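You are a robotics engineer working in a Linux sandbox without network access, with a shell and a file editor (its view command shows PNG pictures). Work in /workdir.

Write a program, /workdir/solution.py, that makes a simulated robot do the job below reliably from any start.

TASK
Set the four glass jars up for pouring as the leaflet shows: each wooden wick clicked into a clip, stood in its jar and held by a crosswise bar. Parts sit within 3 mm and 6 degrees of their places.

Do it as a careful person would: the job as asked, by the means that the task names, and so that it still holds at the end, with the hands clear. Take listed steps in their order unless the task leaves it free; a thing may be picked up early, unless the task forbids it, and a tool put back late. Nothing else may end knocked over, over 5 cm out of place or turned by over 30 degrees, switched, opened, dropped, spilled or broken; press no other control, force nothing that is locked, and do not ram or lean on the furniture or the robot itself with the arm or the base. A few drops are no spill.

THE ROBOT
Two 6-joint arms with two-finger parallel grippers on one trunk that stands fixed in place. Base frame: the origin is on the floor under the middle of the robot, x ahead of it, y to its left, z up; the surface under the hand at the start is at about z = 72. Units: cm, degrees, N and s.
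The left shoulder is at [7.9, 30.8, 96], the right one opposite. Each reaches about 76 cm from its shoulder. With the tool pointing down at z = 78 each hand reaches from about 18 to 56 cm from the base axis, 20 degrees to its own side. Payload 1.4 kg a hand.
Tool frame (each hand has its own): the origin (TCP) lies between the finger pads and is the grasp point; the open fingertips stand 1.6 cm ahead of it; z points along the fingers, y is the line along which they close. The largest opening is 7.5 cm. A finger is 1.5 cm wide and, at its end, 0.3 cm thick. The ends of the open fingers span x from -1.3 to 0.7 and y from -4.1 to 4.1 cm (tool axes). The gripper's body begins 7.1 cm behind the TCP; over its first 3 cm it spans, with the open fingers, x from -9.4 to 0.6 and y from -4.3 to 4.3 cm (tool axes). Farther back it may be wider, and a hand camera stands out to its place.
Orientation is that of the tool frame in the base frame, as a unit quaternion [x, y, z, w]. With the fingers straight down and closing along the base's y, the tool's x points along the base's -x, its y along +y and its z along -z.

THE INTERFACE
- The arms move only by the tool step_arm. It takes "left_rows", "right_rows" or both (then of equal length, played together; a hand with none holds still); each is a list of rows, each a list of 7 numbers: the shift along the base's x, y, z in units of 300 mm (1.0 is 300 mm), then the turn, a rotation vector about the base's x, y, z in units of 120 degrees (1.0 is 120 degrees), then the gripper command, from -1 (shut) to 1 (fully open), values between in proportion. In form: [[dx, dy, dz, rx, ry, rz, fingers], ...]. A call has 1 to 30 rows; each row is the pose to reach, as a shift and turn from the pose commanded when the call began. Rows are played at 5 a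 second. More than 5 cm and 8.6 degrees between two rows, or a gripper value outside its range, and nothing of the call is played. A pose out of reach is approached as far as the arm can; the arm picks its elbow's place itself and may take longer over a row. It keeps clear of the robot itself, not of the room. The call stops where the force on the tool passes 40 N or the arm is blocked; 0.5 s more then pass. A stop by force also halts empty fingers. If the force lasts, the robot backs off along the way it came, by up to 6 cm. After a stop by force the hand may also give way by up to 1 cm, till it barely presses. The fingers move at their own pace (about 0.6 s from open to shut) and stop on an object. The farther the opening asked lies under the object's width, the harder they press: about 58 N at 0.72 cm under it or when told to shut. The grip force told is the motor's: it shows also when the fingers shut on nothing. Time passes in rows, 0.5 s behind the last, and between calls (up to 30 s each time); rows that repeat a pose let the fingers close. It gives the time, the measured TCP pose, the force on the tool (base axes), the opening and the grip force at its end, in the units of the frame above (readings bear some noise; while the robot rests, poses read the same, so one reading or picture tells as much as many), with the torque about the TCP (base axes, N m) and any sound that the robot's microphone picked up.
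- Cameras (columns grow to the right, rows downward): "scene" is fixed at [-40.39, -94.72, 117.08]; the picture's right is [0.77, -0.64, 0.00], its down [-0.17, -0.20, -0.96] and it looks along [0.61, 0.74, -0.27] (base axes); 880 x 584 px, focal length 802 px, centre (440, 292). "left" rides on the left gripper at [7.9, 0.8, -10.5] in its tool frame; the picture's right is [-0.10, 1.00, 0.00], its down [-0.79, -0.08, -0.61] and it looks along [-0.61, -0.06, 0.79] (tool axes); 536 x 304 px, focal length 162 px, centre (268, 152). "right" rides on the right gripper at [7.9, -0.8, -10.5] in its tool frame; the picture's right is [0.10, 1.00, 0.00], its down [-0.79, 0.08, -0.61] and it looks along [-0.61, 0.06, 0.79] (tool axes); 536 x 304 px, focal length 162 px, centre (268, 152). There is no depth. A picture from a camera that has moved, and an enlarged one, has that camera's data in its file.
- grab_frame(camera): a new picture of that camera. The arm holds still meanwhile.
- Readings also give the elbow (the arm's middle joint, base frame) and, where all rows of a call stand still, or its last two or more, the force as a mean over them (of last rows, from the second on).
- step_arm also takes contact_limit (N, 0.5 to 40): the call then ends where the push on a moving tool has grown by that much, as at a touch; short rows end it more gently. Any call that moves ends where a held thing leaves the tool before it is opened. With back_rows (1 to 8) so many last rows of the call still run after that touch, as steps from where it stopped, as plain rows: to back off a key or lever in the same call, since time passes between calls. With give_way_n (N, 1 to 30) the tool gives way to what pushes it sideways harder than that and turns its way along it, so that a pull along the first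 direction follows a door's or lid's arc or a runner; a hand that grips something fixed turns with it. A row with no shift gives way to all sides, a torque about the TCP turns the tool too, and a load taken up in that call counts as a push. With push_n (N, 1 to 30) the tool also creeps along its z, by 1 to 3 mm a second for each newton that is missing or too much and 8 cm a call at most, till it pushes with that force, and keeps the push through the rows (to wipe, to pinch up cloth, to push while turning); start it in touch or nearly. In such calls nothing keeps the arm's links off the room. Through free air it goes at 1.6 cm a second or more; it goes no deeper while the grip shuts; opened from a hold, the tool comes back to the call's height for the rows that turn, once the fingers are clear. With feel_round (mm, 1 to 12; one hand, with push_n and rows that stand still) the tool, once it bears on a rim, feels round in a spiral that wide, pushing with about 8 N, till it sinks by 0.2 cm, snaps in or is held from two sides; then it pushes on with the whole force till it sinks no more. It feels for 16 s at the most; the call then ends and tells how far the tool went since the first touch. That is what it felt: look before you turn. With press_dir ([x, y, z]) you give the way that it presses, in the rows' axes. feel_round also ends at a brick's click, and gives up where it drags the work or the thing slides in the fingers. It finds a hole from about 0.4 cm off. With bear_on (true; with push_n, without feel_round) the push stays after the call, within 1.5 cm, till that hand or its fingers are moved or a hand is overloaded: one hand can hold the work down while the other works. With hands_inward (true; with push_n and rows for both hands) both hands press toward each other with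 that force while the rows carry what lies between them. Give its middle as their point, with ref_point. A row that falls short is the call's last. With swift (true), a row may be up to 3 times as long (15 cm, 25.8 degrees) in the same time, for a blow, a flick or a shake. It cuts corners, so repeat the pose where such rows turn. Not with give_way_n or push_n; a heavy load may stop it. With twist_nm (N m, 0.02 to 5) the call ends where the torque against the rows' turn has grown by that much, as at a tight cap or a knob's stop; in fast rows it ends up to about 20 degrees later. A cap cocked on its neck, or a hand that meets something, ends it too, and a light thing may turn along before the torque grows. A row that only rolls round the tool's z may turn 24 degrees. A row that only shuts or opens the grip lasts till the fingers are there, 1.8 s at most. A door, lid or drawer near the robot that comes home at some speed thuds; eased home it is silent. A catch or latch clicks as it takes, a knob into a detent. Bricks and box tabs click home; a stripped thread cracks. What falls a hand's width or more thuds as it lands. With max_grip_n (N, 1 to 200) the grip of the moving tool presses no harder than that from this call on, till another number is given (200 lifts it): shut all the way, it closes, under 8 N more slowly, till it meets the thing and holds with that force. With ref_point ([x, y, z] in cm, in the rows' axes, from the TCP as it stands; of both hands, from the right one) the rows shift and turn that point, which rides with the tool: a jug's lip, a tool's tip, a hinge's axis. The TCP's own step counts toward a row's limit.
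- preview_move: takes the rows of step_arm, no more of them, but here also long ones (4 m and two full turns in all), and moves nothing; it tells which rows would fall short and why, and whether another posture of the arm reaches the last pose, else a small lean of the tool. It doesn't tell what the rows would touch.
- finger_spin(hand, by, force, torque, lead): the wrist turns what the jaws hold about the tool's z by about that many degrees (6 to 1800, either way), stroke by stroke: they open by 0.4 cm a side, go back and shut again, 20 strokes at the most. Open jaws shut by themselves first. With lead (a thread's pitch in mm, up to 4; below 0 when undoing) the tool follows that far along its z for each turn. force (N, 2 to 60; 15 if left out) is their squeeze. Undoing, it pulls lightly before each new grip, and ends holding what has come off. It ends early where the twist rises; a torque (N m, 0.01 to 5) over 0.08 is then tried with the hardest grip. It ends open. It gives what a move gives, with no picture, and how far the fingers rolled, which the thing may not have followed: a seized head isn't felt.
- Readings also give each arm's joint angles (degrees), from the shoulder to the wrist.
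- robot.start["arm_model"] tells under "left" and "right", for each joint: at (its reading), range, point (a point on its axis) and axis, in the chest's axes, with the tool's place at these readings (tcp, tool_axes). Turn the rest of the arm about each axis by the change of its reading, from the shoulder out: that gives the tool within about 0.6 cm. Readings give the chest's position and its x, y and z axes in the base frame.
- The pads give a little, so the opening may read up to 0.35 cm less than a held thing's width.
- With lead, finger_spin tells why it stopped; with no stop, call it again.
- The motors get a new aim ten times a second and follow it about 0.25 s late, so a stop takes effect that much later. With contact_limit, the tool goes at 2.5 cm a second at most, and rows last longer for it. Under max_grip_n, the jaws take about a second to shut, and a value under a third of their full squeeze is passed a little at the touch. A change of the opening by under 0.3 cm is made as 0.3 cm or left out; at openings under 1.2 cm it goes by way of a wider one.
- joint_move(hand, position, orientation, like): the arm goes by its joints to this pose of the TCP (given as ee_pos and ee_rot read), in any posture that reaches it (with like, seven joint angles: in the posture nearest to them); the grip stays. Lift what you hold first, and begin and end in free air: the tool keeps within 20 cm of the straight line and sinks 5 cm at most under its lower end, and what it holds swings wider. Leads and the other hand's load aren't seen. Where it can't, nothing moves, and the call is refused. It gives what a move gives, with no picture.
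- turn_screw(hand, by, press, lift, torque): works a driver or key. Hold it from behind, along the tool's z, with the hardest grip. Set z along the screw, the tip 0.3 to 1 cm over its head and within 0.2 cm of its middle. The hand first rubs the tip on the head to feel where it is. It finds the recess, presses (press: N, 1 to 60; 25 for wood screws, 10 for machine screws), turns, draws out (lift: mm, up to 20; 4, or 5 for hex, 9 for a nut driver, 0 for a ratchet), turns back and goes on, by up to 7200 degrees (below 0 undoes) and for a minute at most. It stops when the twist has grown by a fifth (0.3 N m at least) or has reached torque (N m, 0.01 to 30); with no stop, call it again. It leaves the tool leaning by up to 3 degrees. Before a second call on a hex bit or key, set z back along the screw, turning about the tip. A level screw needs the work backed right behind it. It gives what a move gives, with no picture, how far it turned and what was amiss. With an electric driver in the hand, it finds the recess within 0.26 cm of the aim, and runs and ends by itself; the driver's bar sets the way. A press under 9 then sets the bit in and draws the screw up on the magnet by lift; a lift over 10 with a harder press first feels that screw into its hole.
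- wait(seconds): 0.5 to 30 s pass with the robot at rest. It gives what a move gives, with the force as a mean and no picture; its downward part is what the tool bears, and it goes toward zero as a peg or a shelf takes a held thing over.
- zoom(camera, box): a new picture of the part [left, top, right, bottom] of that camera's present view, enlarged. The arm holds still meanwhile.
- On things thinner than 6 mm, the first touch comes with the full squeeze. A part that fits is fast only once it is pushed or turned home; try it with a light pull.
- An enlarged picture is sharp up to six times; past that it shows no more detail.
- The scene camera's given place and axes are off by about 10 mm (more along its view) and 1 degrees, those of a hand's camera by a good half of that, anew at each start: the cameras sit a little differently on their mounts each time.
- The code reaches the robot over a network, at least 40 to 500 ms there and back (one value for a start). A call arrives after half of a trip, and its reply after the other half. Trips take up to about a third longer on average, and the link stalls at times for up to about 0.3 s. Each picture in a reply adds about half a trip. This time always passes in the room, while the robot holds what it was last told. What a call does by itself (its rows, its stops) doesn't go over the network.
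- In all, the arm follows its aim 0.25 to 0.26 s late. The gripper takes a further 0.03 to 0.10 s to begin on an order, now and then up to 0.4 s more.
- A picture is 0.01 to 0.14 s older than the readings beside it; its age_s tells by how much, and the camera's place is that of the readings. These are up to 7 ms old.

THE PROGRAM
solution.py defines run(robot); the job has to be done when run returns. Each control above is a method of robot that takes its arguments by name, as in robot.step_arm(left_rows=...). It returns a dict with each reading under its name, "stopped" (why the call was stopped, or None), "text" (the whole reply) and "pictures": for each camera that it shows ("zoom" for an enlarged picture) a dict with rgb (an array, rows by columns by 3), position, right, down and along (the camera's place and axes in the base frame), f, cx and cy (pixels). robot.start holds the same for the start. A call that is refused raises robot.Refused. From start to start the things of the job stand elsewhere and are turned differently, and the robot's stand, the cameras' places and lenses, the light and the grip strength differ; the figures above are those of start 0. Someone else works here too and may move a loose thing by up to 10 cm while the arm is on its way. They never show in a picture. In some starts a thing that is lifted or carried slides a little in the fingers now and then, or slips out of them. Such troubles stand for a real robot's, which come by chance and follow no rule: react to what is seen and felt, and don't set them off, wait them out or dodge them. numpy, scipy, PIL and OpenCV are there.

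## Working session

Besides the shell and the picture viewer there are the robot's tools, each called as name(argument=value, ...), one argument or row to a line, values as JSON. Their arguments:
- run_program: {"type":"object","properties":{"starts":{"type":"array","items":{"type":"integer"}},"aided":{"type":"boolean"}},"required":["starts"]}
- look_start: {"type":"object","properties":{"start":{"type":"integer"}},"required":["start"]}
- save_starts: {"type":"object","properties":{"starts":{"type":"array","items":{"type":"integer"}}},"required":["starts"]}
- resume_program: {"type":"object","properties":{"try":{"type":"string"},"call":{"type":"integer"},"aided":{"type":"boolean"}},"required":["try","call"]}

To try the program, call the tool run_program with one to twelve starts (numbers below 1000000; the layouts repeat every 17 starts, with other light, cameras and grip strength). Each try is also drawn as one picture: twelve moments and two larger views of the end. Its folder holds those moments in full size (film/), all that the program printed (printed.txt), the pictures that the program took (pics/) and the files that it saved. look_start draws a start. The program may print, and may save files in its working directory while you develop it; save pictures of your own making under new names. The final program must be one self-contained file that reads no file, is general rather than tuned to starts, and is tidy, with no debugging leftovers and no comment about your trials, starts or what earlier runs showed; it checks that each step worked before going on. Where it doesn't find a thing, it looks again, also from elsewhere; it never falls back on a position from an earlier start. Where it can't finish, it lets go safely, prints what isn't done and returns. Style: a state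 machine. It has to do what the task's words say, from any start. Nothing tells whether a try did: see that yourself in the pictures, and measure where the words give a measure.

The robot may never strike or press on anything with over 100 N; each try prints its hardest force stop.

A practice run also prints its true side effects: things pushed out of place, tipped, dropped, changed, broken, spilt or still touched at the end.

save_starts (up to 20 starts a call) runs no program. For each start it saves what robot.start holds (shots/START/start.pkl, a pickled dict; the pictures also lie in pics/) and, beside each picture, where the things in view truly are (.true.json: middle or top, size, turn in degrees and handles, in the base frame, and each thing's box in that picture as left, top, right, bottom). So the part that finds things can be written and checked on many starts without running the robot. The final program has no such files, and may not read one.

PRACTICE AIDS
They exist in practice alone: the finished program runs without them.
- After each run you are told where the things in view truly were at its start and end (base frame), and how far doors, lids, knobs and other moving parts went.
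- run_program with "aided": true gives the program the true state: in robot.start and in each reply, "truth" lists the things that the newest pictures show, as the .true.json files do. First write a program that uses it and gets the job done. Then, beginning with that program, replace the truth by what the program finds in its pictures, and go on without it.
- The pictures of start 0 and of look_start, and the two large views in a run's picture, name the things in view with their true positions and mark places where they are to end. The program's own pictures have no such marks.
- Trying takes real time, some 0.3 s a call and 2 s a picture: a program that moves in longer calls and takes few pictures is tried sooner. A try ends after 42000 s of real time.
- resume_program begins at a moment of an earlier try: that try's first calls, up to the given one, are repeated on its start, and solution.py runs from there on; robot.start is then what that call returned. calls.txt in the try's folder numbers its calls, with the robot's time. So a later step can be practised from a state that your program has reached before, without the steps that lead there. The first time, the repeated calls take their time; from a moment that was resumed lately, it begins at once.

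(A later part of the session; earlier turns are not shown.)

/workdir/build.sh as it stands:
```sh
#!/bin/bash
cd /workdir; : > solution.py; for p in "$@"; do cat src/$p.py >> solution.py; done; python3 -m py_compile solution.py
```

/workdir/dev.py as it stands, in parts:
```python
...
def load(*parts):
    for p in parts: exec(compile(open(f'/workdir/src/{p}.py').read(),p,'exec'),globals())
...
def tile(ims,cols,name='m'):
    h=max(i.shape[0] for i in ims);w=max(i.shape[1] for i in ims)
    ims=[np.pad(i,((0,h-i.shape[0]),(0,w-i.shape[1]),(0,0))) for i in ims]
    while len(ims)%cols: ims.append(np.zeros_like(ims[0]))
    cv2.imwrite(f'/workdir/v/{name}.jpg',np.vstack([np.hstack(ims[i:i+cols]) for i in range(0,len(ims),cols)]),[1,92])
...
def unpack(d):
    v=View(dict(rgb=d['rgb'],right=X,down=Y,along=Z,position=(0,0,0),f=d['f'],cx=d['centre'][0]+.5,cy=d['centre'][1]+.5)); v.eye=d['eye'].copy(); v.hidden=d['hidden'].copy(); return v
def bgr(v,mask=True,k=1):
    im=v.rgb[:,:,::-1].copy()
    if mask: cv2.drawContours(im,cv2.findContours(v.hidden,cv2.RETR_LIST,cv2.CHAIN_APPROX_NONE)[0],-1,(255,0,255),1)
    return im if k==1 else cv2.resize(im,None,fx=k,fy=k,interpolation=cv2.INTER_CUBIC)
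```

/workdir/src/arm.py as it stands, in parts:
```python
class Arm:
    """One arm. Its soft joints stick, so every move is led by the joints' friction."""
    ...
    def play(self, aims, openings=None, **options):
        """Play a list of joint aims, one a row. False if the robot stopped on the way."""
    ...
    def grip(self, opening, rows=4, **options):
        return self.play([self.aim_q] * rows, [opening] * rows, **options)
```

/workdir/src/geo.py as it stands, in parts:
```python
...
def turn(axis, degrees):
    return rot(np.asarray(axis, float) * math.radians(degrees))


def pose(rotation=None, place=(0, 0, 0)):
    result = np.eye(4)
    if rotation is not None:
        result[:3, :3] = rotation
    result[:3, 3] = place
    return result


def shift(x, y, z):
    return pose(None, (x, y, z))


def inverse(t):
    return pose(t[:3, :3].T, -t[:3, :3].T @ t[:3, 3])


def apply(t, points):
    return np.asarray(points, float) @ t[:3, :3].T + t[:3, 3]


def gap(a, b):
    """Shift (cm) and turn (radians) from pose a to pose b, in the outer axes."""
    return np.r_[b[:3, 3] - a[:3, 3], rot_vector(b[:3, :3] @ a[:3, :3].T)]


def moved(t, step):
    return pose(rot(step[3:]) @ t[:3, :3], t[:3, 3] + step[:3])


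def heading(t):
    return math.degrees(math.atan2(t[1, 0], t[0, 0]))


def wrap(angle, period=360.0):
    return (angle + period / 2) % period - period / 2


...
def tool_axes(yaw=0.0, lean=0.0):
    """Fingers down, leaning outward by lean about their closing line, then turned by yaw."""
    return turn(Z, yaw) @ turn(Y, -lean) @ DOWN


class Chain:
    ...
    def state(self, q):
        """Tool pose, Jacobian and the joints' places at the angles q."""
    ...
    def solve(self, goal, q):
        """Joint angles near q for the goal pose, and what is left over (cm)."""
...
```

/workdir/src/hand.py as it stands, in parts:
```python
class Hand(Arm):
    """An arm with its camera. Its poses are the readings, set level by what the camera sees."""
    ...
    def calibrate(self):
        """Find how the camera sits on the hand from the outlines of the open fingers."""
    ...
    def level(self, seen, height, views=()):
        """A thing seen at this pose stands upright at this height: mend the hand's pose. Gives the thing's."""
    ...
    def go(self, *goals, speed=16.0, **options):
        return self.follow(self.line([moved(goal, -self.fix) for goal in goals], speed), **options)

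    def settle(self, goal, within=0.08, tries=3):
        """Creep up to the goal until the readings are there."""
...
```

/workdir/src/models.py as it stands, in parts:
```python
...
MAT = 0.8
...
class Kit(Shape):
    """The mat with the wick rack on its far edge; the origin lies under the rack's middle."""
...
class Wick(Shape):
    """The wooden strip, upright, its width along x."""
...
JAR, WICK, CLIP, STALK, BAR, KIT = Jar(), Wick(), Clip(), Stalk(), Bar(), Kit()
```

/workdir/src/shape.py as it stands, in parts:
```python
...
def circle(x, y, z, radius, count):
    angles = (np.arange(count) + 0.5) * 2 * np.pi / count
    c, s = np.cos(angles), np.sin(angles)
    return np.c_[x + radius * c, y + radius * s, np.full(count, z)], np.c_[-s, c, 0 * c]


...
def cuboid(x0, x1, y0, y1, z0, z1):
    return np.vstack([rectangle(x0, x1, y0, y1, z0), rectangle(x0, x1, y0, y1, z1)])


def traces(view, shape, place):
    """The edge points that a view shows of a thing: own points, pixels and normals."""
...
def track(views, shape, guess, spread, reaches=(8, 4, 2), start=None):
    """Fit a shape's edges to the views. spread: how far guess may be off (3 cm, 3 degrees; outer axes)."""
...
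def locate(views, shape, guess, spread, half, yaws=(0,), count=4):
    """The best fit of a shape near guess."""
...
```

View /workdir/v/m.jpg

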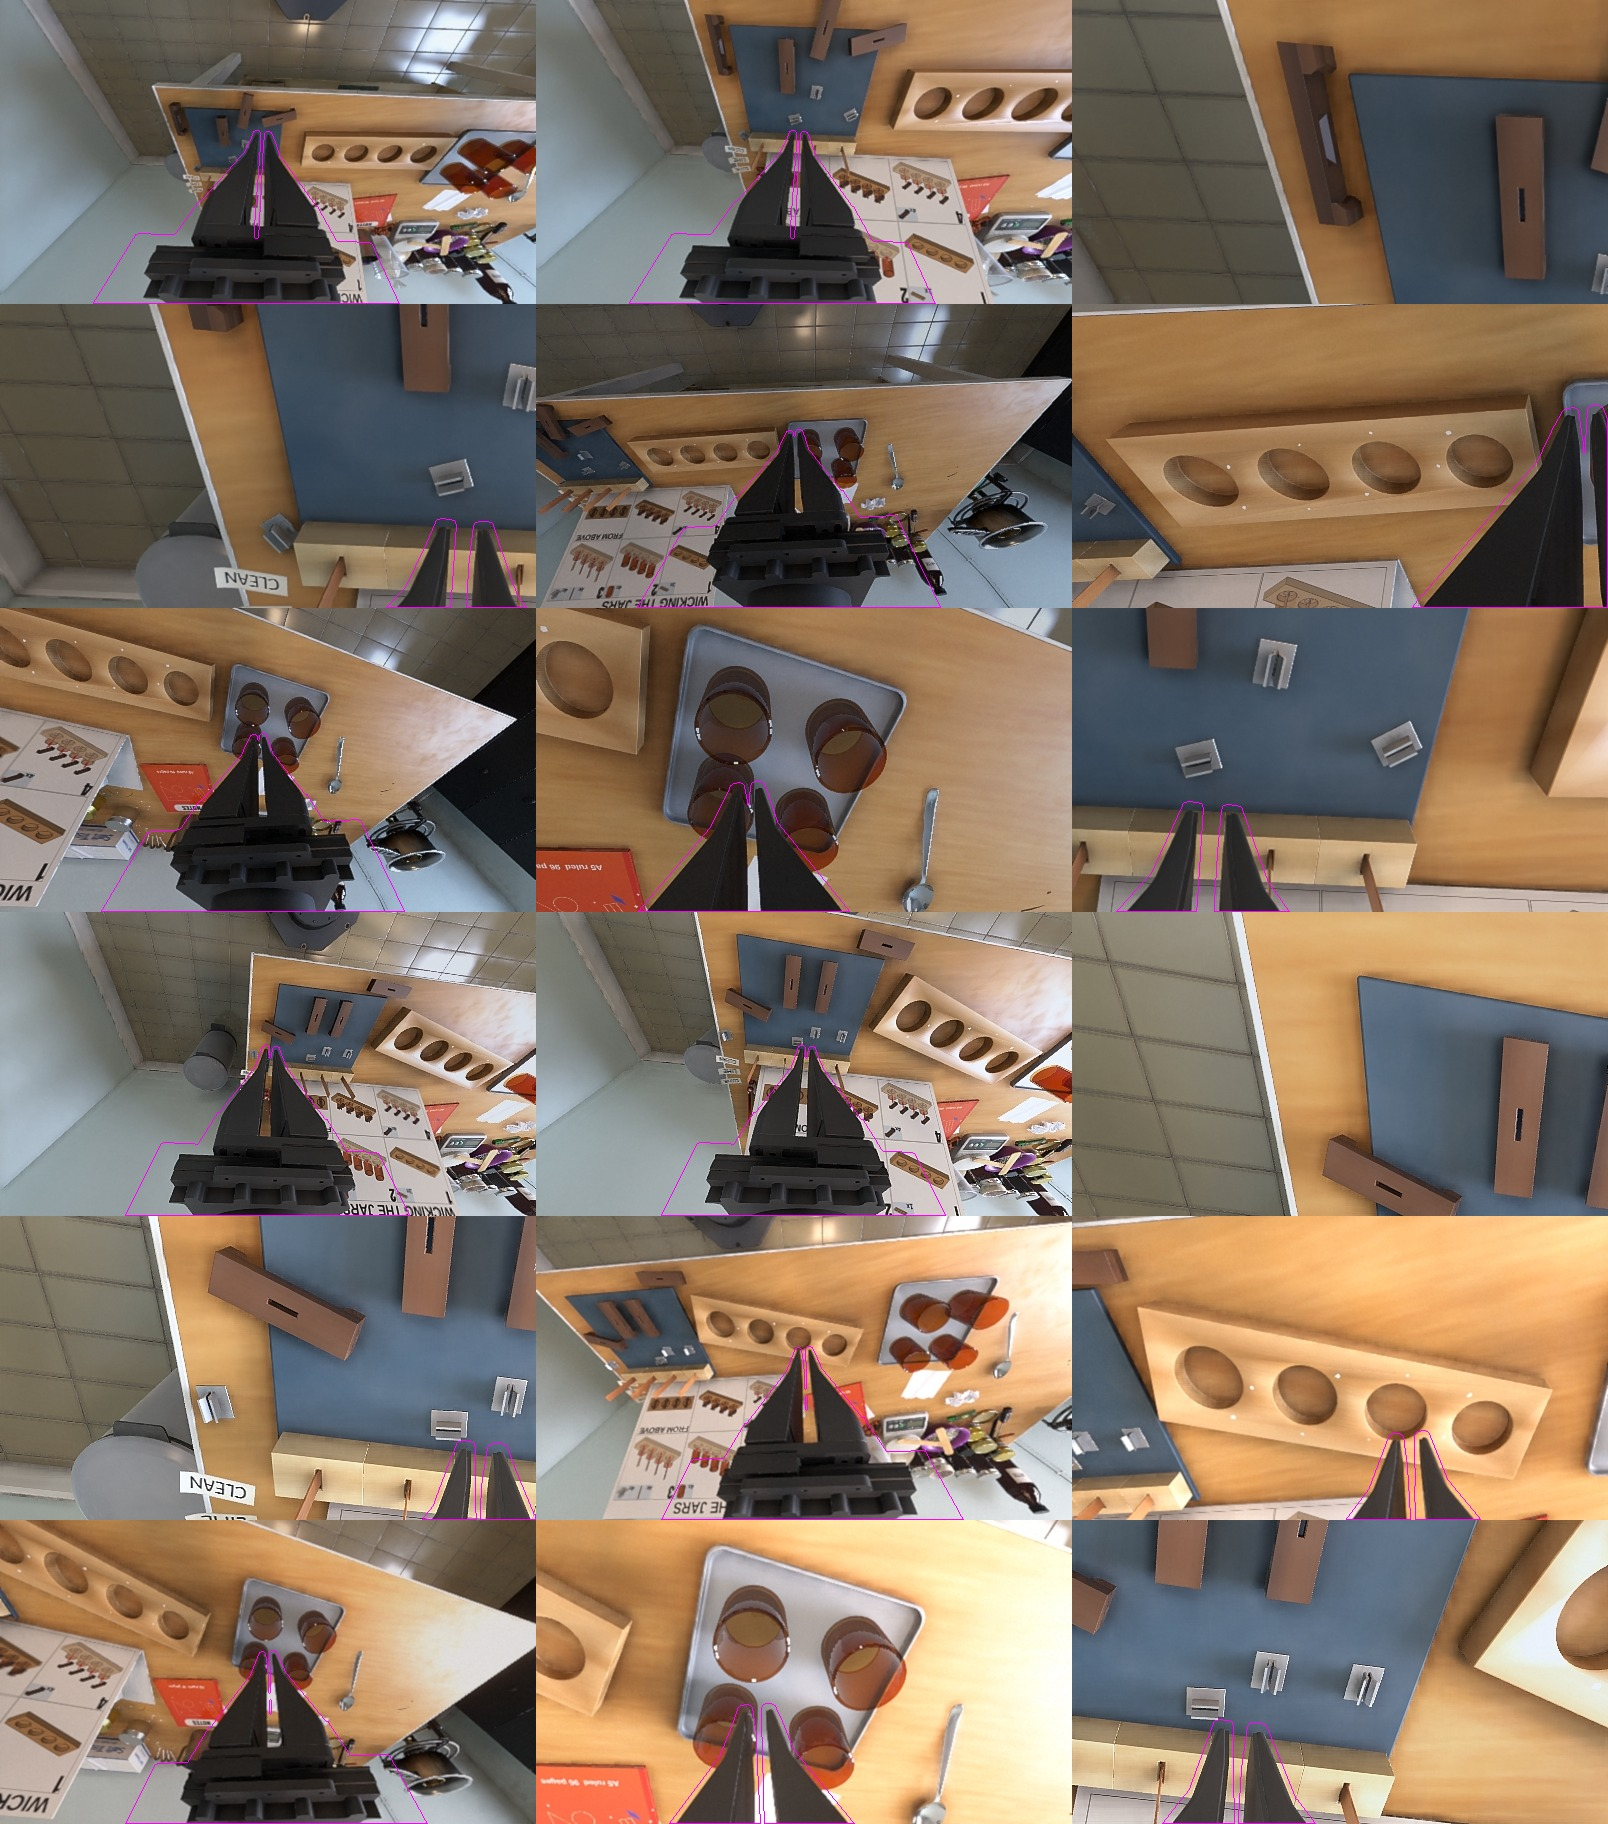

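```bash
cd /workdir; cat > src/dbg.py <<'E'

import pickle
np.set_printoptions(precision=2,suppress=True,linewidth=200)
class DBG:
    n=0; robot=None; f=None; clock=0
def deg(g): return np.r_[g[:3],np.degrees(g[3:])]
def pz(t): return np.r_[t[:3,3],np.degrees(np.cross(Z,t[:3,2])[:2]),heading(t)]
def note(*a):
    if DBG.f is None: DBG.f=open('dbg.txt','w')
    print('[%d]'%DBG.n,*[round(float(x),2) if isinstance(x,(float,np.floating)) else x for x in a],file=DBG.f,flush=True)
def pack(view): return dict(rgb=view.rgb,eye=view.eye,f=view.f,centre=view.centre,hidden=view.hidden,told=view.told)
def show(name,view,*items,keep=True):
    DBG.n+=1; im=view.rgb[:,:,::-1].copy()
    for (shape,place),col in zip(items,[(0,255,0),(255,255,0),(0,255,255),(255,0,255)]*9):
        for u in traces(view,shape,place)[1]: cv2.circle(im,tuple(int(round(x*16)) for x in u),8,col,-1,cv2.LINE_AA,4)
    cv2.putText(im,'%d %s'%(DBG.n,name),(4,298),0,0.5,(0,255,255),1)
    cv2.imwrite('d%03d.jpg'%DBG.n,im,[1,90])
    if keep:
        d=pack(view); d['rgb']=cv2.imencode('.png',view.rgb)[1]; d['hidden']=cv2.imencode('.png',view.hidden)[1]
        with open('views.pkl','ab') as f: pickle.dump((DBG.n,name,d,[(type(s).__name__,p) for s,p in items]),f)
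E
cat > src/t_wick.py <<'E'

def sight(h,shape,guess,points,spread,half=0,yaws=(0,),height=None,name='',margin=1.0):
    v=h.look(apply(guess,points),margin)
    f=locate([v],shape,guess,spread,half,yaws,6) if half else track([v],shape,guess,spread,(12,6,3,2))
    show(name,v,(shape,f.place)); p=f.place
    if height is not None: p=h.level(f.place,height,[v])
    note(name,'score',f.score,f.count,'diff',deg(gap(guess,f.place)),'sd',deg(np.sqrt(np.diag(f.scatter))),'fix',deg(h.fix),'at',pz(p))
    return p,v
def run(robot):
    R=Hand(robot,'right'); th=robot.start['truth']
    get=lambda n:[t for t in th if n in t['name']]
    w=get('wooden wick'); kit=pose(None,[w[0]['centre'][0],max(t['centre'][1] for t in w)-8.1,72])
    R.go(kit@pose(tool_axes(0,5),(-12,0,22)),speed=25)
    R.calibrate()
    kit,v=sight(R,KIT,kit,KIT.corners,(3,3,1.5,4,4,4),3,(-5,-2.5,0,2.5,5),72,'kit')
    RACK=cuboid(-7,1.7,-11,11,.8,3.3)
    k=1; lean=20
    grasp=pose(tool_axes(0,lean),(0.1,0,9.0))
    slot=shift(0,Kit.SLOTS[k],MAT)
    R.go(shift(0,0,4)@kit@slot@grasp,opening=2.4)
    kit,v=sight(R,KIT,kit,RACK,(2,2,1,2,2,3),1.5,(-2,0,2),72,'rack')
    R.go(shift(0,0,3)@kit@slot@grasp,speed=6); note('miss',np.degrees(R.miss))
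    for i in range(4):
        R.go(kit@slot@grasp,speed=6); note('miss',np.degrees(R.miss),deg(gap(R.place,kit@slot@grasp)))
        R.settle(kit@slot@grasp,.04); note('miss',np.degrees(R.miss),deg(gap(R.place,kit@slot@grasp)))
        kit,v=sight(R,KIT,kit,RACK,(1,1,.5,1,1,1),0,(0,),72,'rack')
        e=deg(gap(R.place,kit@slot@grasp)); note('err',e)
        if abs(e[1])<.05 and abs(e[3])<.3 and abs(e[5])<.6: break
    wick,v=sight(R,Wick(2.5),kit@slot,WICK.corners,(.1,.1,.05,1.2,1.2,1),0,name='wick')
    R.grip(0,rows=5); note('grip',R.width,R.reply['right_grip_force'],R.force,deg(gap(R.place,kit@slot@grasp)))
    k2,v=sight(R,KIT,kit,RACK,(1,1,.5,1,1,1),0,name='rack gripped')
    wick,v=sight(R,Wick(2.5),kit@slot,WICK.corners,(.1,.1,.05,1.2,1.2,1),0,name='wick gripped')
    start=R.place
    for dz in (0.7,1.5,3.0,5):
        R.go(shift(0,0,dz)@start,speed=4,free=False); note('pull',dz,deg(gap(R.place,shift(0,0,dz)@start)),R.force,R.heard[-200:] if 'sound' in R.heard else '')
        k2,v=sight(R,KIT,kit,RACK,(1,1,.5,1,1,1),0,name='rack pulled')
    held=inverse(grasp)
    wick,v=sight(R,WICK,R.place@held,WICK.corners,(.1,.1,.1,1.2,1.2,1),0,name='wick held')
    note(R.reply['text'])
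    c=get('clip')[1]; clip=pose(turn(Z,wrap(c['yaw'],180)),np.r_[c['centre'][:2],72.8])
    clip=kit@inverse(pose(None,[w[0]['centre'][0],max(t['centre'][1] for t in w)-8.1,72]))@clip
    goal=lambda dz: clip@shift(0,0,.1+dz)@inverse(held)
    R.go(goal(6),goal(3))
    kit,v=sight(R,KIT,kit,KIT.corners,(1,1,.5,1,1,1),0,height=72,name='kit')
    clip,v=sight(R,CLIP,clip,np.vstack([CLIP.corners,CLIP.corners+(0,0,3)]),(1,1,.05,.3,.3,5),1,(-4,0,4),name='clip')
    for i in range(3):
        R.go(goal(1.6),speed=6); R.settle(goal(1.6),.04)
        clip,v=sight(R,CLIP,clip,np.vstack([CLIP.corners,CLIP.corners+(0,0,3)]),(1,1,.1,.3,.3,3),0,name='clip')
        f=track([v],WICK,R.place@held,(.1,.1,.1,1,1,1)); show('wick',v,(WICK,f.place)); note('wick',f.score,deg(gap(R.place@held,f.place)))
        e=deg(gap(R.place,goal(1.6))); note('err',e)
        if np.abs(e[:2]).max()<.05: break
    R.go(goal(0.6),speed=3,free=False)
    rec=[]
    def look(name):
        v=R.look(apply(clip,np.vstack([CLIP.corners,CLIP.corners+(0,0,3)])),1); f=track([v],CLIP,clip,(1,1,1,3,3,3),(12,6,3,2)); show(name,v,(CLIP,f.place))
        note(name,'off',deg(gap(goal(0),R.place)),'F',R.force,'T',R.reply['right_ft_torque'],'clip',f.score,deg(gap(clip,f.place)),'e',np.degrees(R.aim_q-R.q),[l for l in R.heard.split('\n') if 'sound' in l.lower() or 'click' in l])
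        rec.append((R.q,R.aim_q,R.force,R.reply['right_ft_torque']))
    look('touch')
    K=np.array([80,80,80,40,10,10.])
    q0=R.chain.solve(moved(goal(0),-R.fix),R.q)[0]
    J=R.chain.state(q0)[1]; d=(J[:3].T@(-Z)/100)/K; note('per N',np.degrees(d))
    for F in (4,8,12,16,20,25,30):
        R.play([q0+d*F-R.sag+np.sign(d)*np.minimum(1,np.abs(d)*F/.02)*R.friction]*3); look('F%d'%F)
        if 'click' in R.heard: note(R.heard); break
    R.play([R.q-R.sag]*3); look('slack')
    R.go(goal(3),speed=4)
    look('up')
    pickle.dump(rec,open('rec.pkl','wb'))
E
cat > dm.py <<'E'
import sys,glob,cv2,numpy as np
# dm.py run first last [cols] : montage of debug pictures
d=glob.glob(f'/workdir/runs/{sys.argv[1]}*')[0]; ns=[]
for a in sys.argv[2].split(','):
    p=[int(x) for x in a.split('-')]; ns+=list(range(p[0],p[-1]+1))
cols=int(sys.argv[3]) if len(sys.argv)>3 else 3
ims=[cv2.imread(f'{d}/d{n:03d}.jpg') for n in ns]; ims=[cv2.resize(i,(536,304)) for i in ims if i is not None]
while len(ims)%cols: ims.append(np.zeros_like(ims[0]))
cv2.imwrite('/workdir/v/m.jpg',np.vstack([np.hstack(ims[i:i+cols]) for i in range(0,len(ims),cols)]),[1,90])
E
./build.sh geo arm view shape models hand dbg t_wick
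```

```text
(no output)
```

run_program(
  starts=[7],
  aided=true,
)

```text
start 7: the program ran to its end; ended at 72 s after 69 calls; force stops 0; side effects: wood wick1 is still touched; picture: runs/012_start7/film.png
truly, at the start (base frame, cm): pouring jig middle [49.4, 11.1, 73.4], turned -90.0 degrees; glass jar middle [41.9, 48.6, 75.8], turned -90.0 degrees; wick clip middle [48.0, -11.4, 73.4], turned 0.0 degrees; centring bar middle [39.1, -9.4, 73.2], turned -86.0 degrees; glass jar middle [43.3, 41.1, 75.8], turned 106.0 degrees; wick clip middle [48.0, -16.8, 73.4], turned 0.0 degrees; centring bar middle [39.7, -16.8, 73.6], turned 0.0 degrees; glass jar middle [51.1, 39.4, 75.8], turned -90.0 degrees; wick clip middle [48.0, -22.2, 73.4], turned 0.0 degrees; centring bar middle [36.8, -24.0, 73.2], turned -5.0 degrees; glass jar middle [51.1, 48.6, 75.8], turned -90.0 degrees; wick clip middle [49.7, -32.3, 72.6], turned -81.0 degrees; centring bar middle [34.9, -31.3, 73.2], turned -145.0 degrees; wooden wick middle [54.0, -11.3, 77.5], turned 0.0 degrees; wooden wick middle [54.0, -16.9, 77.5], turned 0.0 degrees; wooden wick middle [54.0, -22.1, 77.5], turned 0.0 degrees
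truly, at the end (base frame, cm): pouring jig middle [49.4, 11.1, 73.4], turned -90.0 degrees; glass jar middle [41.9, 48.6, 75.8], turned -90.0 degrees; wick clip middle [48.0, -11.4, 73.4], turned 0.0 degrees; centring bar middle [39.1, -9.4, 73.2], turned -86.0 degrees; glass jar middle [43.3, 41.1, 75.8], turned 106.0 degrees; wick clip middle [47.9, -17.0, 73.4], turned 0.0 degrees; centring bar middle [39.7, -16.8, 73.6], turned 0.0 degrees; glass jar middle [51.1, 39.4, 75.8], turned -90.0 degrees; wick clip middle [48.0, -22.2, 73.4], turned 0.0 degrees; centring bar middle [36.8, -24.0, 73.2], turned -5.0 degrees; glass jar middle [51.1, 48.6, 75.8], turned -90.0 degrees; wick clip middle [49.7, -32.3, 72.6], turned -81.0 degrees; centring bar middle [34.9, -31.3, 73.2], turned -145.0 degrees; wooden wick middle [54.0, -11.3, 77.5], turned 0.0 degrees; wooden wick middle [47.8, -16.8, 80.3], turned 0.0 degrees; wooden wick middle [54.0, -22.1, 77.5], turned 0.0 degrees
```

```bash
cd /workdir; cat runs/012_start7/dbg.txt; python3 dm.py 012 1-18 3
```

```text
[1] kit score 0.74 230 diff [ 1.46  0.41  0.94  1.14 -4.4  -2.74] sd [0.02 0.03 0.08 0.54 0.66 0.19] fix [ 0.    0.    0.05 -1.04  4.42 -0.  ] at [ 53.83 -19.38  72.     0.    -0.    -2.74]
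[2] rack score 0.79 161 diff [0.15 0.84 0.65 1.09 0.69 0.  ] sd [0.04 0.02 0.05 0.43 0.64 0.28] fix [ 0.    0.   -0.64 -2.12  3.74 -0.05] at [ 54.14 -18.79  72.     0.     0.    -2.73]
[2] miss [-0.   -0.08 -0.26  0.82  0.25 -0.05]
[2] miss [-0.    0.09 -0.59  0.43 -0.23 -0.02] [-0.11 -0.1  -0.18 -0.22  0.01 -0.1 ]
[2] miss [-0.04  0.06 -0.32 -0.09 -0.11 -0.01] [-0.2  -0.05 -0.12 -0.19  0.31 -0.01]
[3] rack score 0.78 163 diff [-0.04  0.    0.04  0.04  0.09 -0.04] sd [0.04 0.03 0.05 0.37 0.55 0.29] fix [ 0.    0.   -0.69 -2.16  3.65 -0.05] at [ 54.11 -18.8   72.     0.     0.    -2.78]
[3] err [-0.22 -0.05 -0.08 -0.15  0.4  -0.05]
[3] miss [ 0.05  0.09  0.16 -0.06  0.2  -0.08] [ 0.08  0.05  0.16  0.26 -0.14 -0.05]
[3] miss [ 0.02  0.   -0.03 -0.26 -0.21 -0.06] [-0.09 -0.11 -0.04 -0.25  0.21 -0.15]
[4] rack score 0.78 163 diff [-0.   -0.03  0.03 -0.    0.07 -0.02] sd [0.04 0.03 0.05 0.36 0.55 0.29] fix [ 0.    0.   -0.72 -2.16  3.57 -0.05] at [ 54.12 -18.83  72.    -0.     0.    -2.8 ]
[4] err [-0.08 -0.14 -0.01 -0.25  0.29 -0.17]
[4] miss [ 0.09 -0.02  0.08 -0.12  0.04 -0.05] [ 0.01 -0.06  0.01  0.03  0.06 -0.12]
[4] miss [ 0.03  0.02 -0.61  0.04  0.05 -0.04] [-0.3  -0.1  -0.3  -0.1   0.54 -0.06]
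[5] rack score 0.77 162 diff [ 0.01 -0.03 -0.04 -0.   -0.04 -0.02] sd [0.04 0.03 0.05 0.37 0.57 0.29] fix [ 0.    0.   -0.67 -2.16  3.61 -0.05] at [ 54.12 -18.85  72.    -0.    -0.    -2.81]
[5] err [-0.3  -0.12 -0.34 -0.11  0.51 -0.07]
[5] miss [ 0.03 -0.    0.01 -0.29  0.01 -0.02] [-0.1  -0.06 -0.02 -0.07  0.27 -0.06]
[5] miss [ 0.03 -0.01 -0.04  0.16  0.01 -0.06] [ 0.04 -0.01 -0.02  0.06 -0.1  -0.08]
[6] rack score 0.79 164 diff [ 0.02 -0.02  0.01 -0.05  0.08  0.02] sd [0.04 0.03 0.05 0.36 0.53 0.29] fix [ 0.    0.   -0.68 -2.11  3.53 -0.05] at [ 54.15 -18.86  72.    -0.     0.    -2.79]
[6] err [ 0.07 -0.02 -0.01  0.01 -0.01 -0.06]
[7] wick score 0.47 108 diff [-0.01 -0.1  -0.01  0.26 -0.27  0.36] sd [0.09 0.03 0.05 0.27 0.79 0.77] fix [ 0.    0.   -0.68 -2.11  3.53 -0.05] at [ 54.27 -16.27  72.79   0.26  -0.27  -2.43]
[7] grip 0.03 50.5 [0.4  0.22 0.07] [ 0.07 -0.02 -0.01  0.01 -0.01 -0.06]
[8] rack gripped score 0.78 164 diff [-0.    0.01 -0.01 -0.02 -0.01 -0.03] sd [0.04 0.03 0.05 0.36 0.53 0.29] fix [ 0.    0.   -0.68 -2.11  3.53 -0.05] at [ 54.15 -18.86  71.99  -0.02  -0.01  -2.82]
[9] wick gripped score 0.74 56 diff [ 0.    0.02 -0.   -0.05  0.03  0.13] sd [0.1  0.04 0.05 0.44 1.2  0.78] fix [ 0.    0.   -0.68 -2.11  3.53 -0.05] at [ 54.29 -16.15  72.8   -0.05   0.03  -2.67]
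[9] pull 0.7 [ 0.07  0.03  0.61  0.05 -0.13  0.05] [-1.8  0.1 -0.9] 
[10] rack pulled score 0.77 164 diff [-0.03 -0.02  0.03  0.03  0.02 -0.03] sd [0.04 0.03 0.05 0.37 0.53 0.3 ] fix [ 0.    0.   -0.68 -2.11  3.53 -0.05] at [ 54.12 -18.88  72.03   0.03   0.02  -2.82]
[10] pull 1.5 [ 0.07  0.06  0.56  0.06 -0.11  0.07] [-0.5  0.1 -1.6] 
[11] rack pulled score 0.75 163 diff [-0.03 -0.04  0.04 -0.02 -0.12 -0.06] sd [0.04 0.03 0.05 0.38 0.55 0.29] fix [ 0.    0.   -0.68 -2.11  3.53 -0.05] at [ 54.13 -18.91  72.04  -0.02  -0.12  -2.85]
[11] pull 3.0 [ 0.07  0.05  0.63  0.07 -0.17  0.07] [-1.8 -0.7 -2.1] 
[12] rack pulled score 0.78 162 diff [-0.02 -0.03  0.02 -0.04 -0.04 -0.05] sd [0.04 0.03 0.05 0.39 0.56 0.27] fix [ 0.    0.   -0.68 -2.11  3.53 -0.05] at [ 54.13 -18.89  72.02  -0.04  -0.04  -2.85]
[12] pull 5 [ 0.21  0.05  0.73  0.19 -0.66  0.02] [ 0.5 -0.8 -1.5] 
[13] rack pulled score 0.78 162 diff [-0.01  0.01  0.01  0.07 -0.04  0.05] sd [0.04 0.02 0.05 0.41 0.55 0.26] fix [ 0.    0.   -0.68 -2.11  3.53 -0.05] at [ 54.14 -18.85  72.01   0.07  -0.04  -2.75]
[14] wick held score 0.69 98 diff [ 0.02  0.    0.01 -0.07  0.05  0.32] sd [0.08 0.02 0.09 0.26 1.2  0.75] fix [ 0.    0.   -0.68 -2.11  3.53 -0.05] at [ 53.92 -16.23  77.1   -0.27   0.72  -2.43]
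[14] clock: 45.5
left_ee_pos: [29.53, 40.49, 99.97]
left_ee_rot: [-0.006, 1.0, 0.003, -0.014]
left_contact_force: [-0.1, 0.5, 1.1]
left_ft_torque: [0.02, -0.02, 0.01]
left_width: 7.51
left_grip_force: 0.0
left_joint angles: [-20.2, 7.1, 0.0, 92.9, 81.4, 90.9, -19.5]
left_elbow: [10.91, 31.81, 122.22]
right_ee_pos: [54.13, -16.2, 86.76]
right_ee_rot: [0.026, 0.98, 0.013, 0.197]
right_contact_force: [0.5, -0.8, -1.5]
right_ft_torque: [0.01, -0.02, -0.02]
right_width: 0.03
right_grip_force: 50.9
right_joint angles: [16.2, 43.0, 0.0, 71.4, 43.4, 95.4, 18.2]
right_elbow: [25.18, -24.39, 115.3]
right joints allow a turn about the tool's z of: [100.0, -140.0]
chest position: [-0.01, 0.02, 96.0]
chest axes: [[1.0, 0.0, 0.0], [0.0, 1.0, 0.0], [0.0, 0.0, 1.0]]
[15] kit score 0.74 179 diff [-0.12 -0.14 -0.02 -0.02  0.11 -0.03] sd [0.07 0.04 0.08 0.54 0.59 0.45] fix [ 0.    0.   -0.67 -2.09  3.42 -0.05] at [ 54.05 -19.    72.    -0.     0.    -2.83]
[16] clip score 0.69 196 diff [-0.14 -0.08  0.    0.15 -0.03  0.12] sd [0.03 0.01 0.05 0.26 0.28 0.47] fix [ 0.    0.   -0.67 -2.09  3.42 -0.05] at [ 48.15 -16.05  72.8    0.15  -0.03  -2.67]
[17] clip score 0.71 197 diff [-0.01  0.03  0.01  0.13 -0.03 -0.11] sd [0.05 0.01 0.08 0.26 0.28 0.47] fix [ 0.    0.   -0.67 -2.09  3.42 -0.05] at [ 48.14 -16.02  72.82   0.28  -0.06  -2.78]
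[18] wick 0.72 [ 0.03  0.    0.02 -0.02  0.04  0.14]
[18] err [-0.02 -0.05 -0.    0.11  0.02 -0.23]
[19] touch off [ 0.12  0.03  0.69  0.14 -0.17 -0.12] F [3.2 1.3 0.4] T [-0.01, 0.06, -0.03] clip 0.74 [-0.03  0.06  0.    0.38 -0.19 -0.42] e [ 0.06 -0.51  0.53 -0.72  0.15 -0.09] []
[19] per N [ 0.    0.3   0.2   0.08 -0.01 -0.01]
[20] F4 off [-0.47 -0.1  -0.28 -0.25  1.05 -0.06] F [-1.13 -0.38  6.75] T [-0.04, 0.12, 0.04] clip 0.73 [-0.15 -0.13 -0.22  0.34 -0.01 -0.23] e [-0.02  2.13  1.47 -0.88  0.09 -0.17] []
[21] F8 off [-0.51 -0.09 -0.41 -0.26  1.16 -0.05] F [-2.29 -0.76 11.18] T [-0.07, 0.22, 0.03] clip 0.43 [ 0.21 -0.16 -0.18 -5.    0.12 -0.52] e [-0.03  3.2   2.45 -0.22  0.02 -0.26] []
[22] F12 off [-0.5  -0.1  -0.49 -0.22  1.22 -0.06] F [ 0.82  0.7  16.21] T [-0.1, 0.29, 0.02] clip 0.42 [ 0.33 -0.16 -0.29 -4.33  0.18 -0.21] e [ 0.    4.3   3.24  0.42  0.01 -0.33] []
[23] F16 off [-0.55 -0.12 -0.6  -0.28  1.36  0.04] F [ 0.81  0.75 20.68] T [-0.12, 0.33, -0.06] clip 0.42 [ 0.23 -0.19 -0.36 -4.64  0.57  0.05] e [ 0.01  5.41  3.98  0.93 -0.05 -0.31] []
[24] F20 off [-0.63 -0.07 -0.73 -0.34  1.48  0.14] F [-1.72 -0.37 23.56] T [-0.12, 0.28, -0.06] clip 0.37 [-0.23 -0.07  0.53 -0.57 -0.29  4.05] e [-0.1   6.51  4.66  1.34 -0.16 -0.38] []
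[25] F25 off [-0.92 -0.09 -1.22 -0.46  2.18  0.21] F [-1.02 -0.09 27.8 ] T [-0.09, 0.3, -0.05] clip 0.28 [ 0.25  0.03 -0.12 -0.58  0.15  0.8 ] e [-0.15  7.54  5.36  1.83 -0.14 -0.48] []
[26] F30 off [-0.96 -0.15 -1.49 -0.5   2.47  0.17] F [ 0.12  1.12 31.93] T [-0.17, 0.28, -0.07] clip 0.32 [ 0.27 -0.08 -0.09 -1.14  0.2  -0.4 ] e [-0.06  8.69  6.35  2.31 -0.17 -0.55] []
[27] slack off [-0.44 -0.   -0.19 -0.24  0.86  0.16] F [-0.21 -0.29  6.43] T [-0.07, 0.15, -0.01] clip 0.73 [-0.11 -0.03 -0.12  0.34  0.02 -0.14] e [-0.06  0.98  0.88 -1.14 -0.18 -0.01] []
[28] up off [-0.15 -0.    2.6  -0.19  0.46  0.01] F [ 1.8  0.  -1.2] T [0.01, 0.01, 0.0] clip 0.72 [-0.07 -0.16  0.04  0.45 -0.16 -0.15] e [-0.07 -0.94  0.15 -0.61  0.04 -0.04] []
```

View /workdir/v/m.jpg

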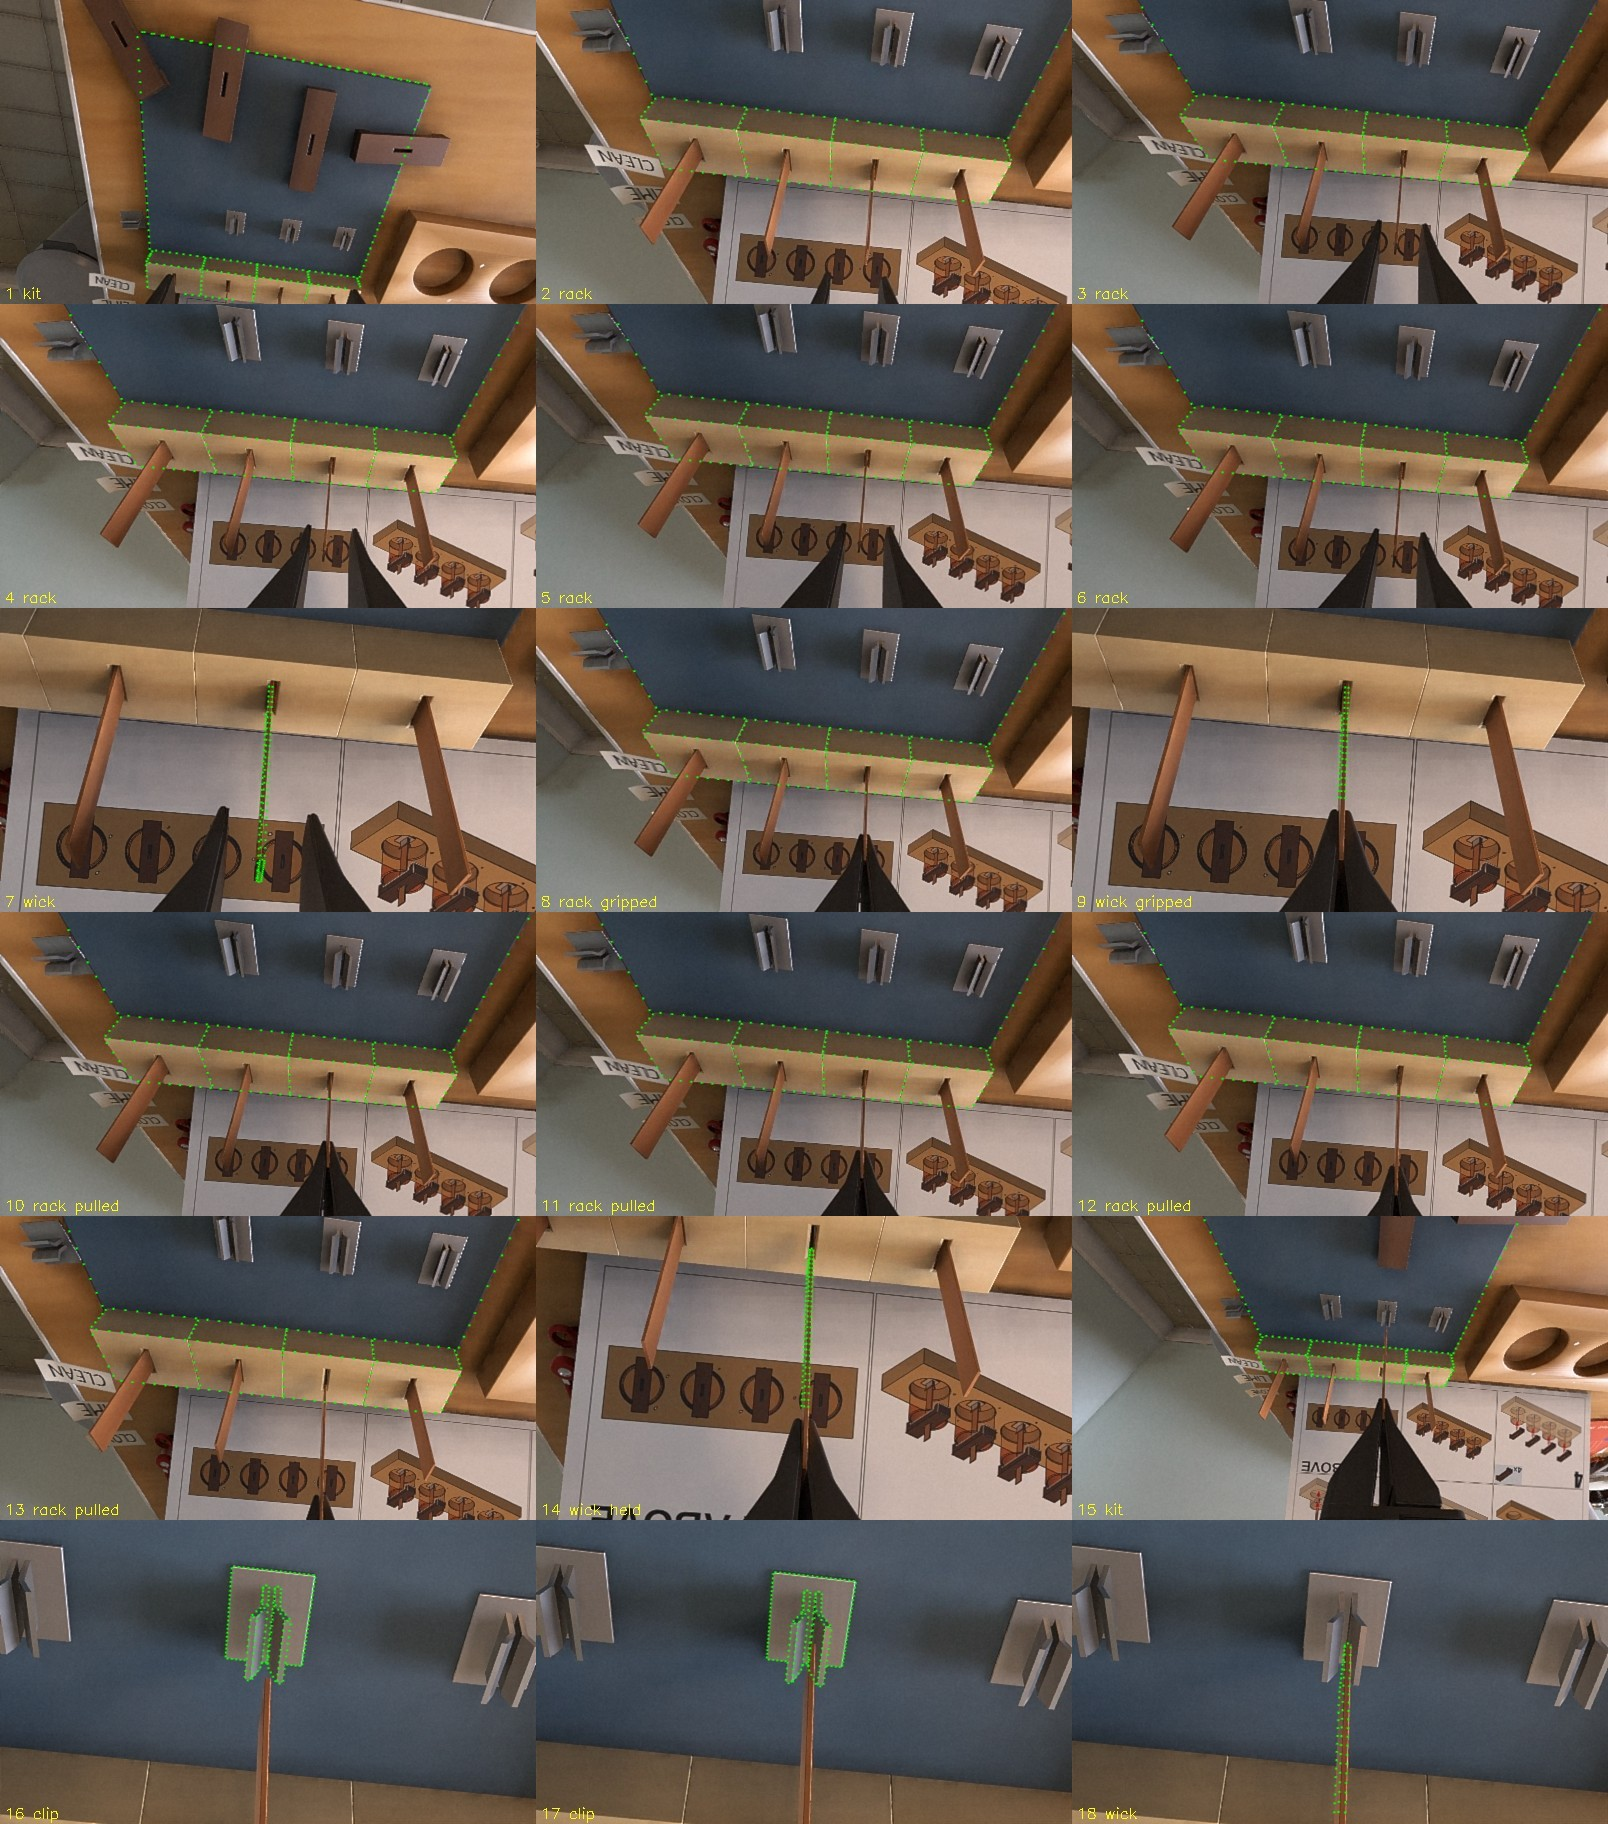

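```bash
cd /workdir; cat >> dev.py <<'E'
def views(run):
    out={}
    with open(glob.glob(f'/workdir/runs/{run}*')[0]+'/views.pkl','rb') as f:
        while True:
            try: n,name,d,items=pickle.load(f)
            except EOFError: return out
            d['rgb']=cv2.imdecode(d['rgb'],1); d['hidden']=cv2.imdecode(d['hidden'],0); out[n]=(unpack(d),name,items)
E
python3 - <<'E'
from dev import *
V=views('012')
tile([bgr(V[n][0],k=2.5)[80:560,500:900] for n in (17,19,20,21,22,24,26,27,28)],5)
E
```

```text
(no output)
```

View /workdir/v/m.jpg

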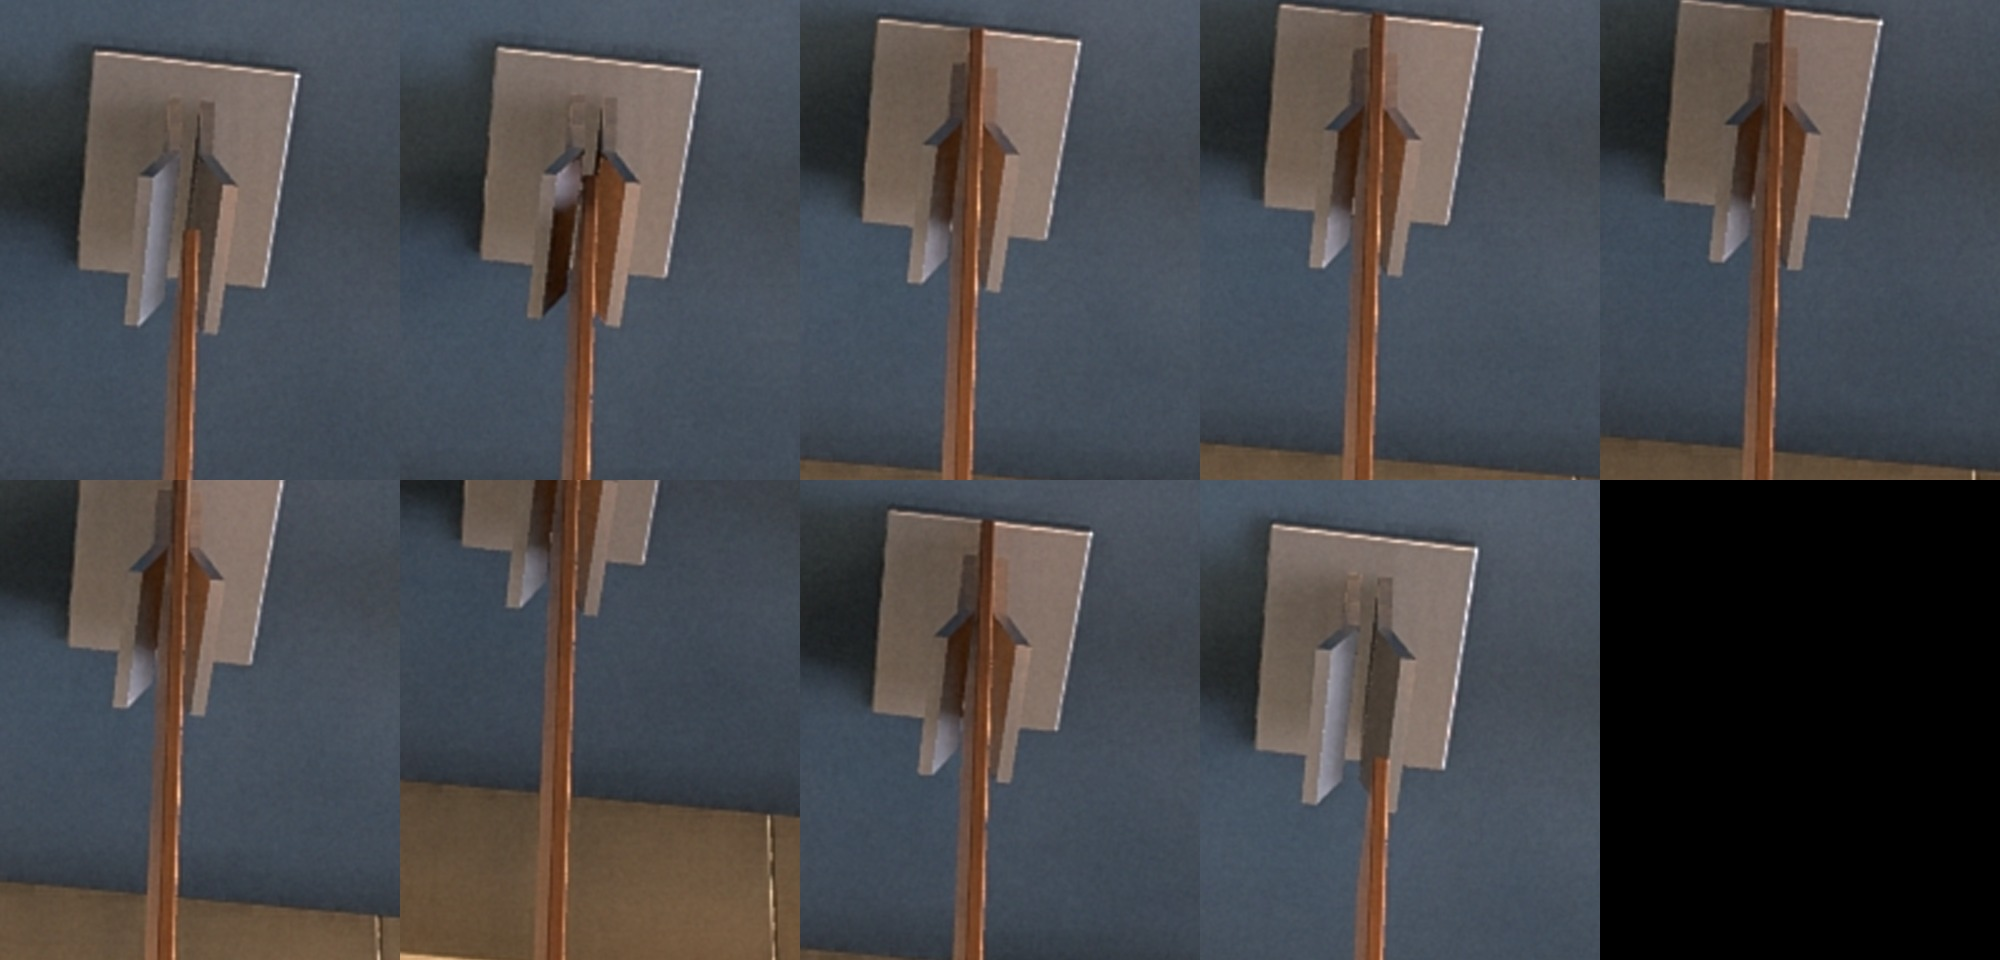

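```bash
cd /workdir; cat > src/t_hyst.py <<'E'

def run(robot):
    R=Hand(robot,'right'); rec=[]
    R.go(pose(tool_axes(0,20),(44,-20,92)),speed=20)
    c=R.q.copy(); F=Arm.FRICTION
    def step(a,n=2,tag=''):
        R.play([a]*n if np.ndim(a)==1 else a); rec.append((tag,R.aim_q.copy(),R.q.copy(),R.force,R.reply['clock']))
    for s in np.r_[np.arange(0,2.01,.125),np.arange(1.875,-2.01,-.125),np.arange(-1.875,1.01,.125)]: step(c+s*F,1,'stair')
    # jumps of growing size from slack
    for k in (1.0,1.2,1.5,2,3,5):
        for sg in (1,-1):
            step(R.q-R.SAG,1,'slack'); step(R.q-R.SAG+sg*k*F,2,'jump')
    # ramps
    for n,k in ((4,3),(10,3),(4,8),(10,8)):
        for sg in (1,-1):
            step(R.q-R.SAG,1,'slack'); a=R.q-R.SAG; step([a+sg*k*F*(i+1)/n for i in range(n)],tag='ramp%d'%n); step(R.aim_q,3,'hold')
    pickle.dump(rec,open('rec.pkl','wb'))
E
./build.sh geo arm view shape models hand dbg t_hyst
```

```text
(no output)
```

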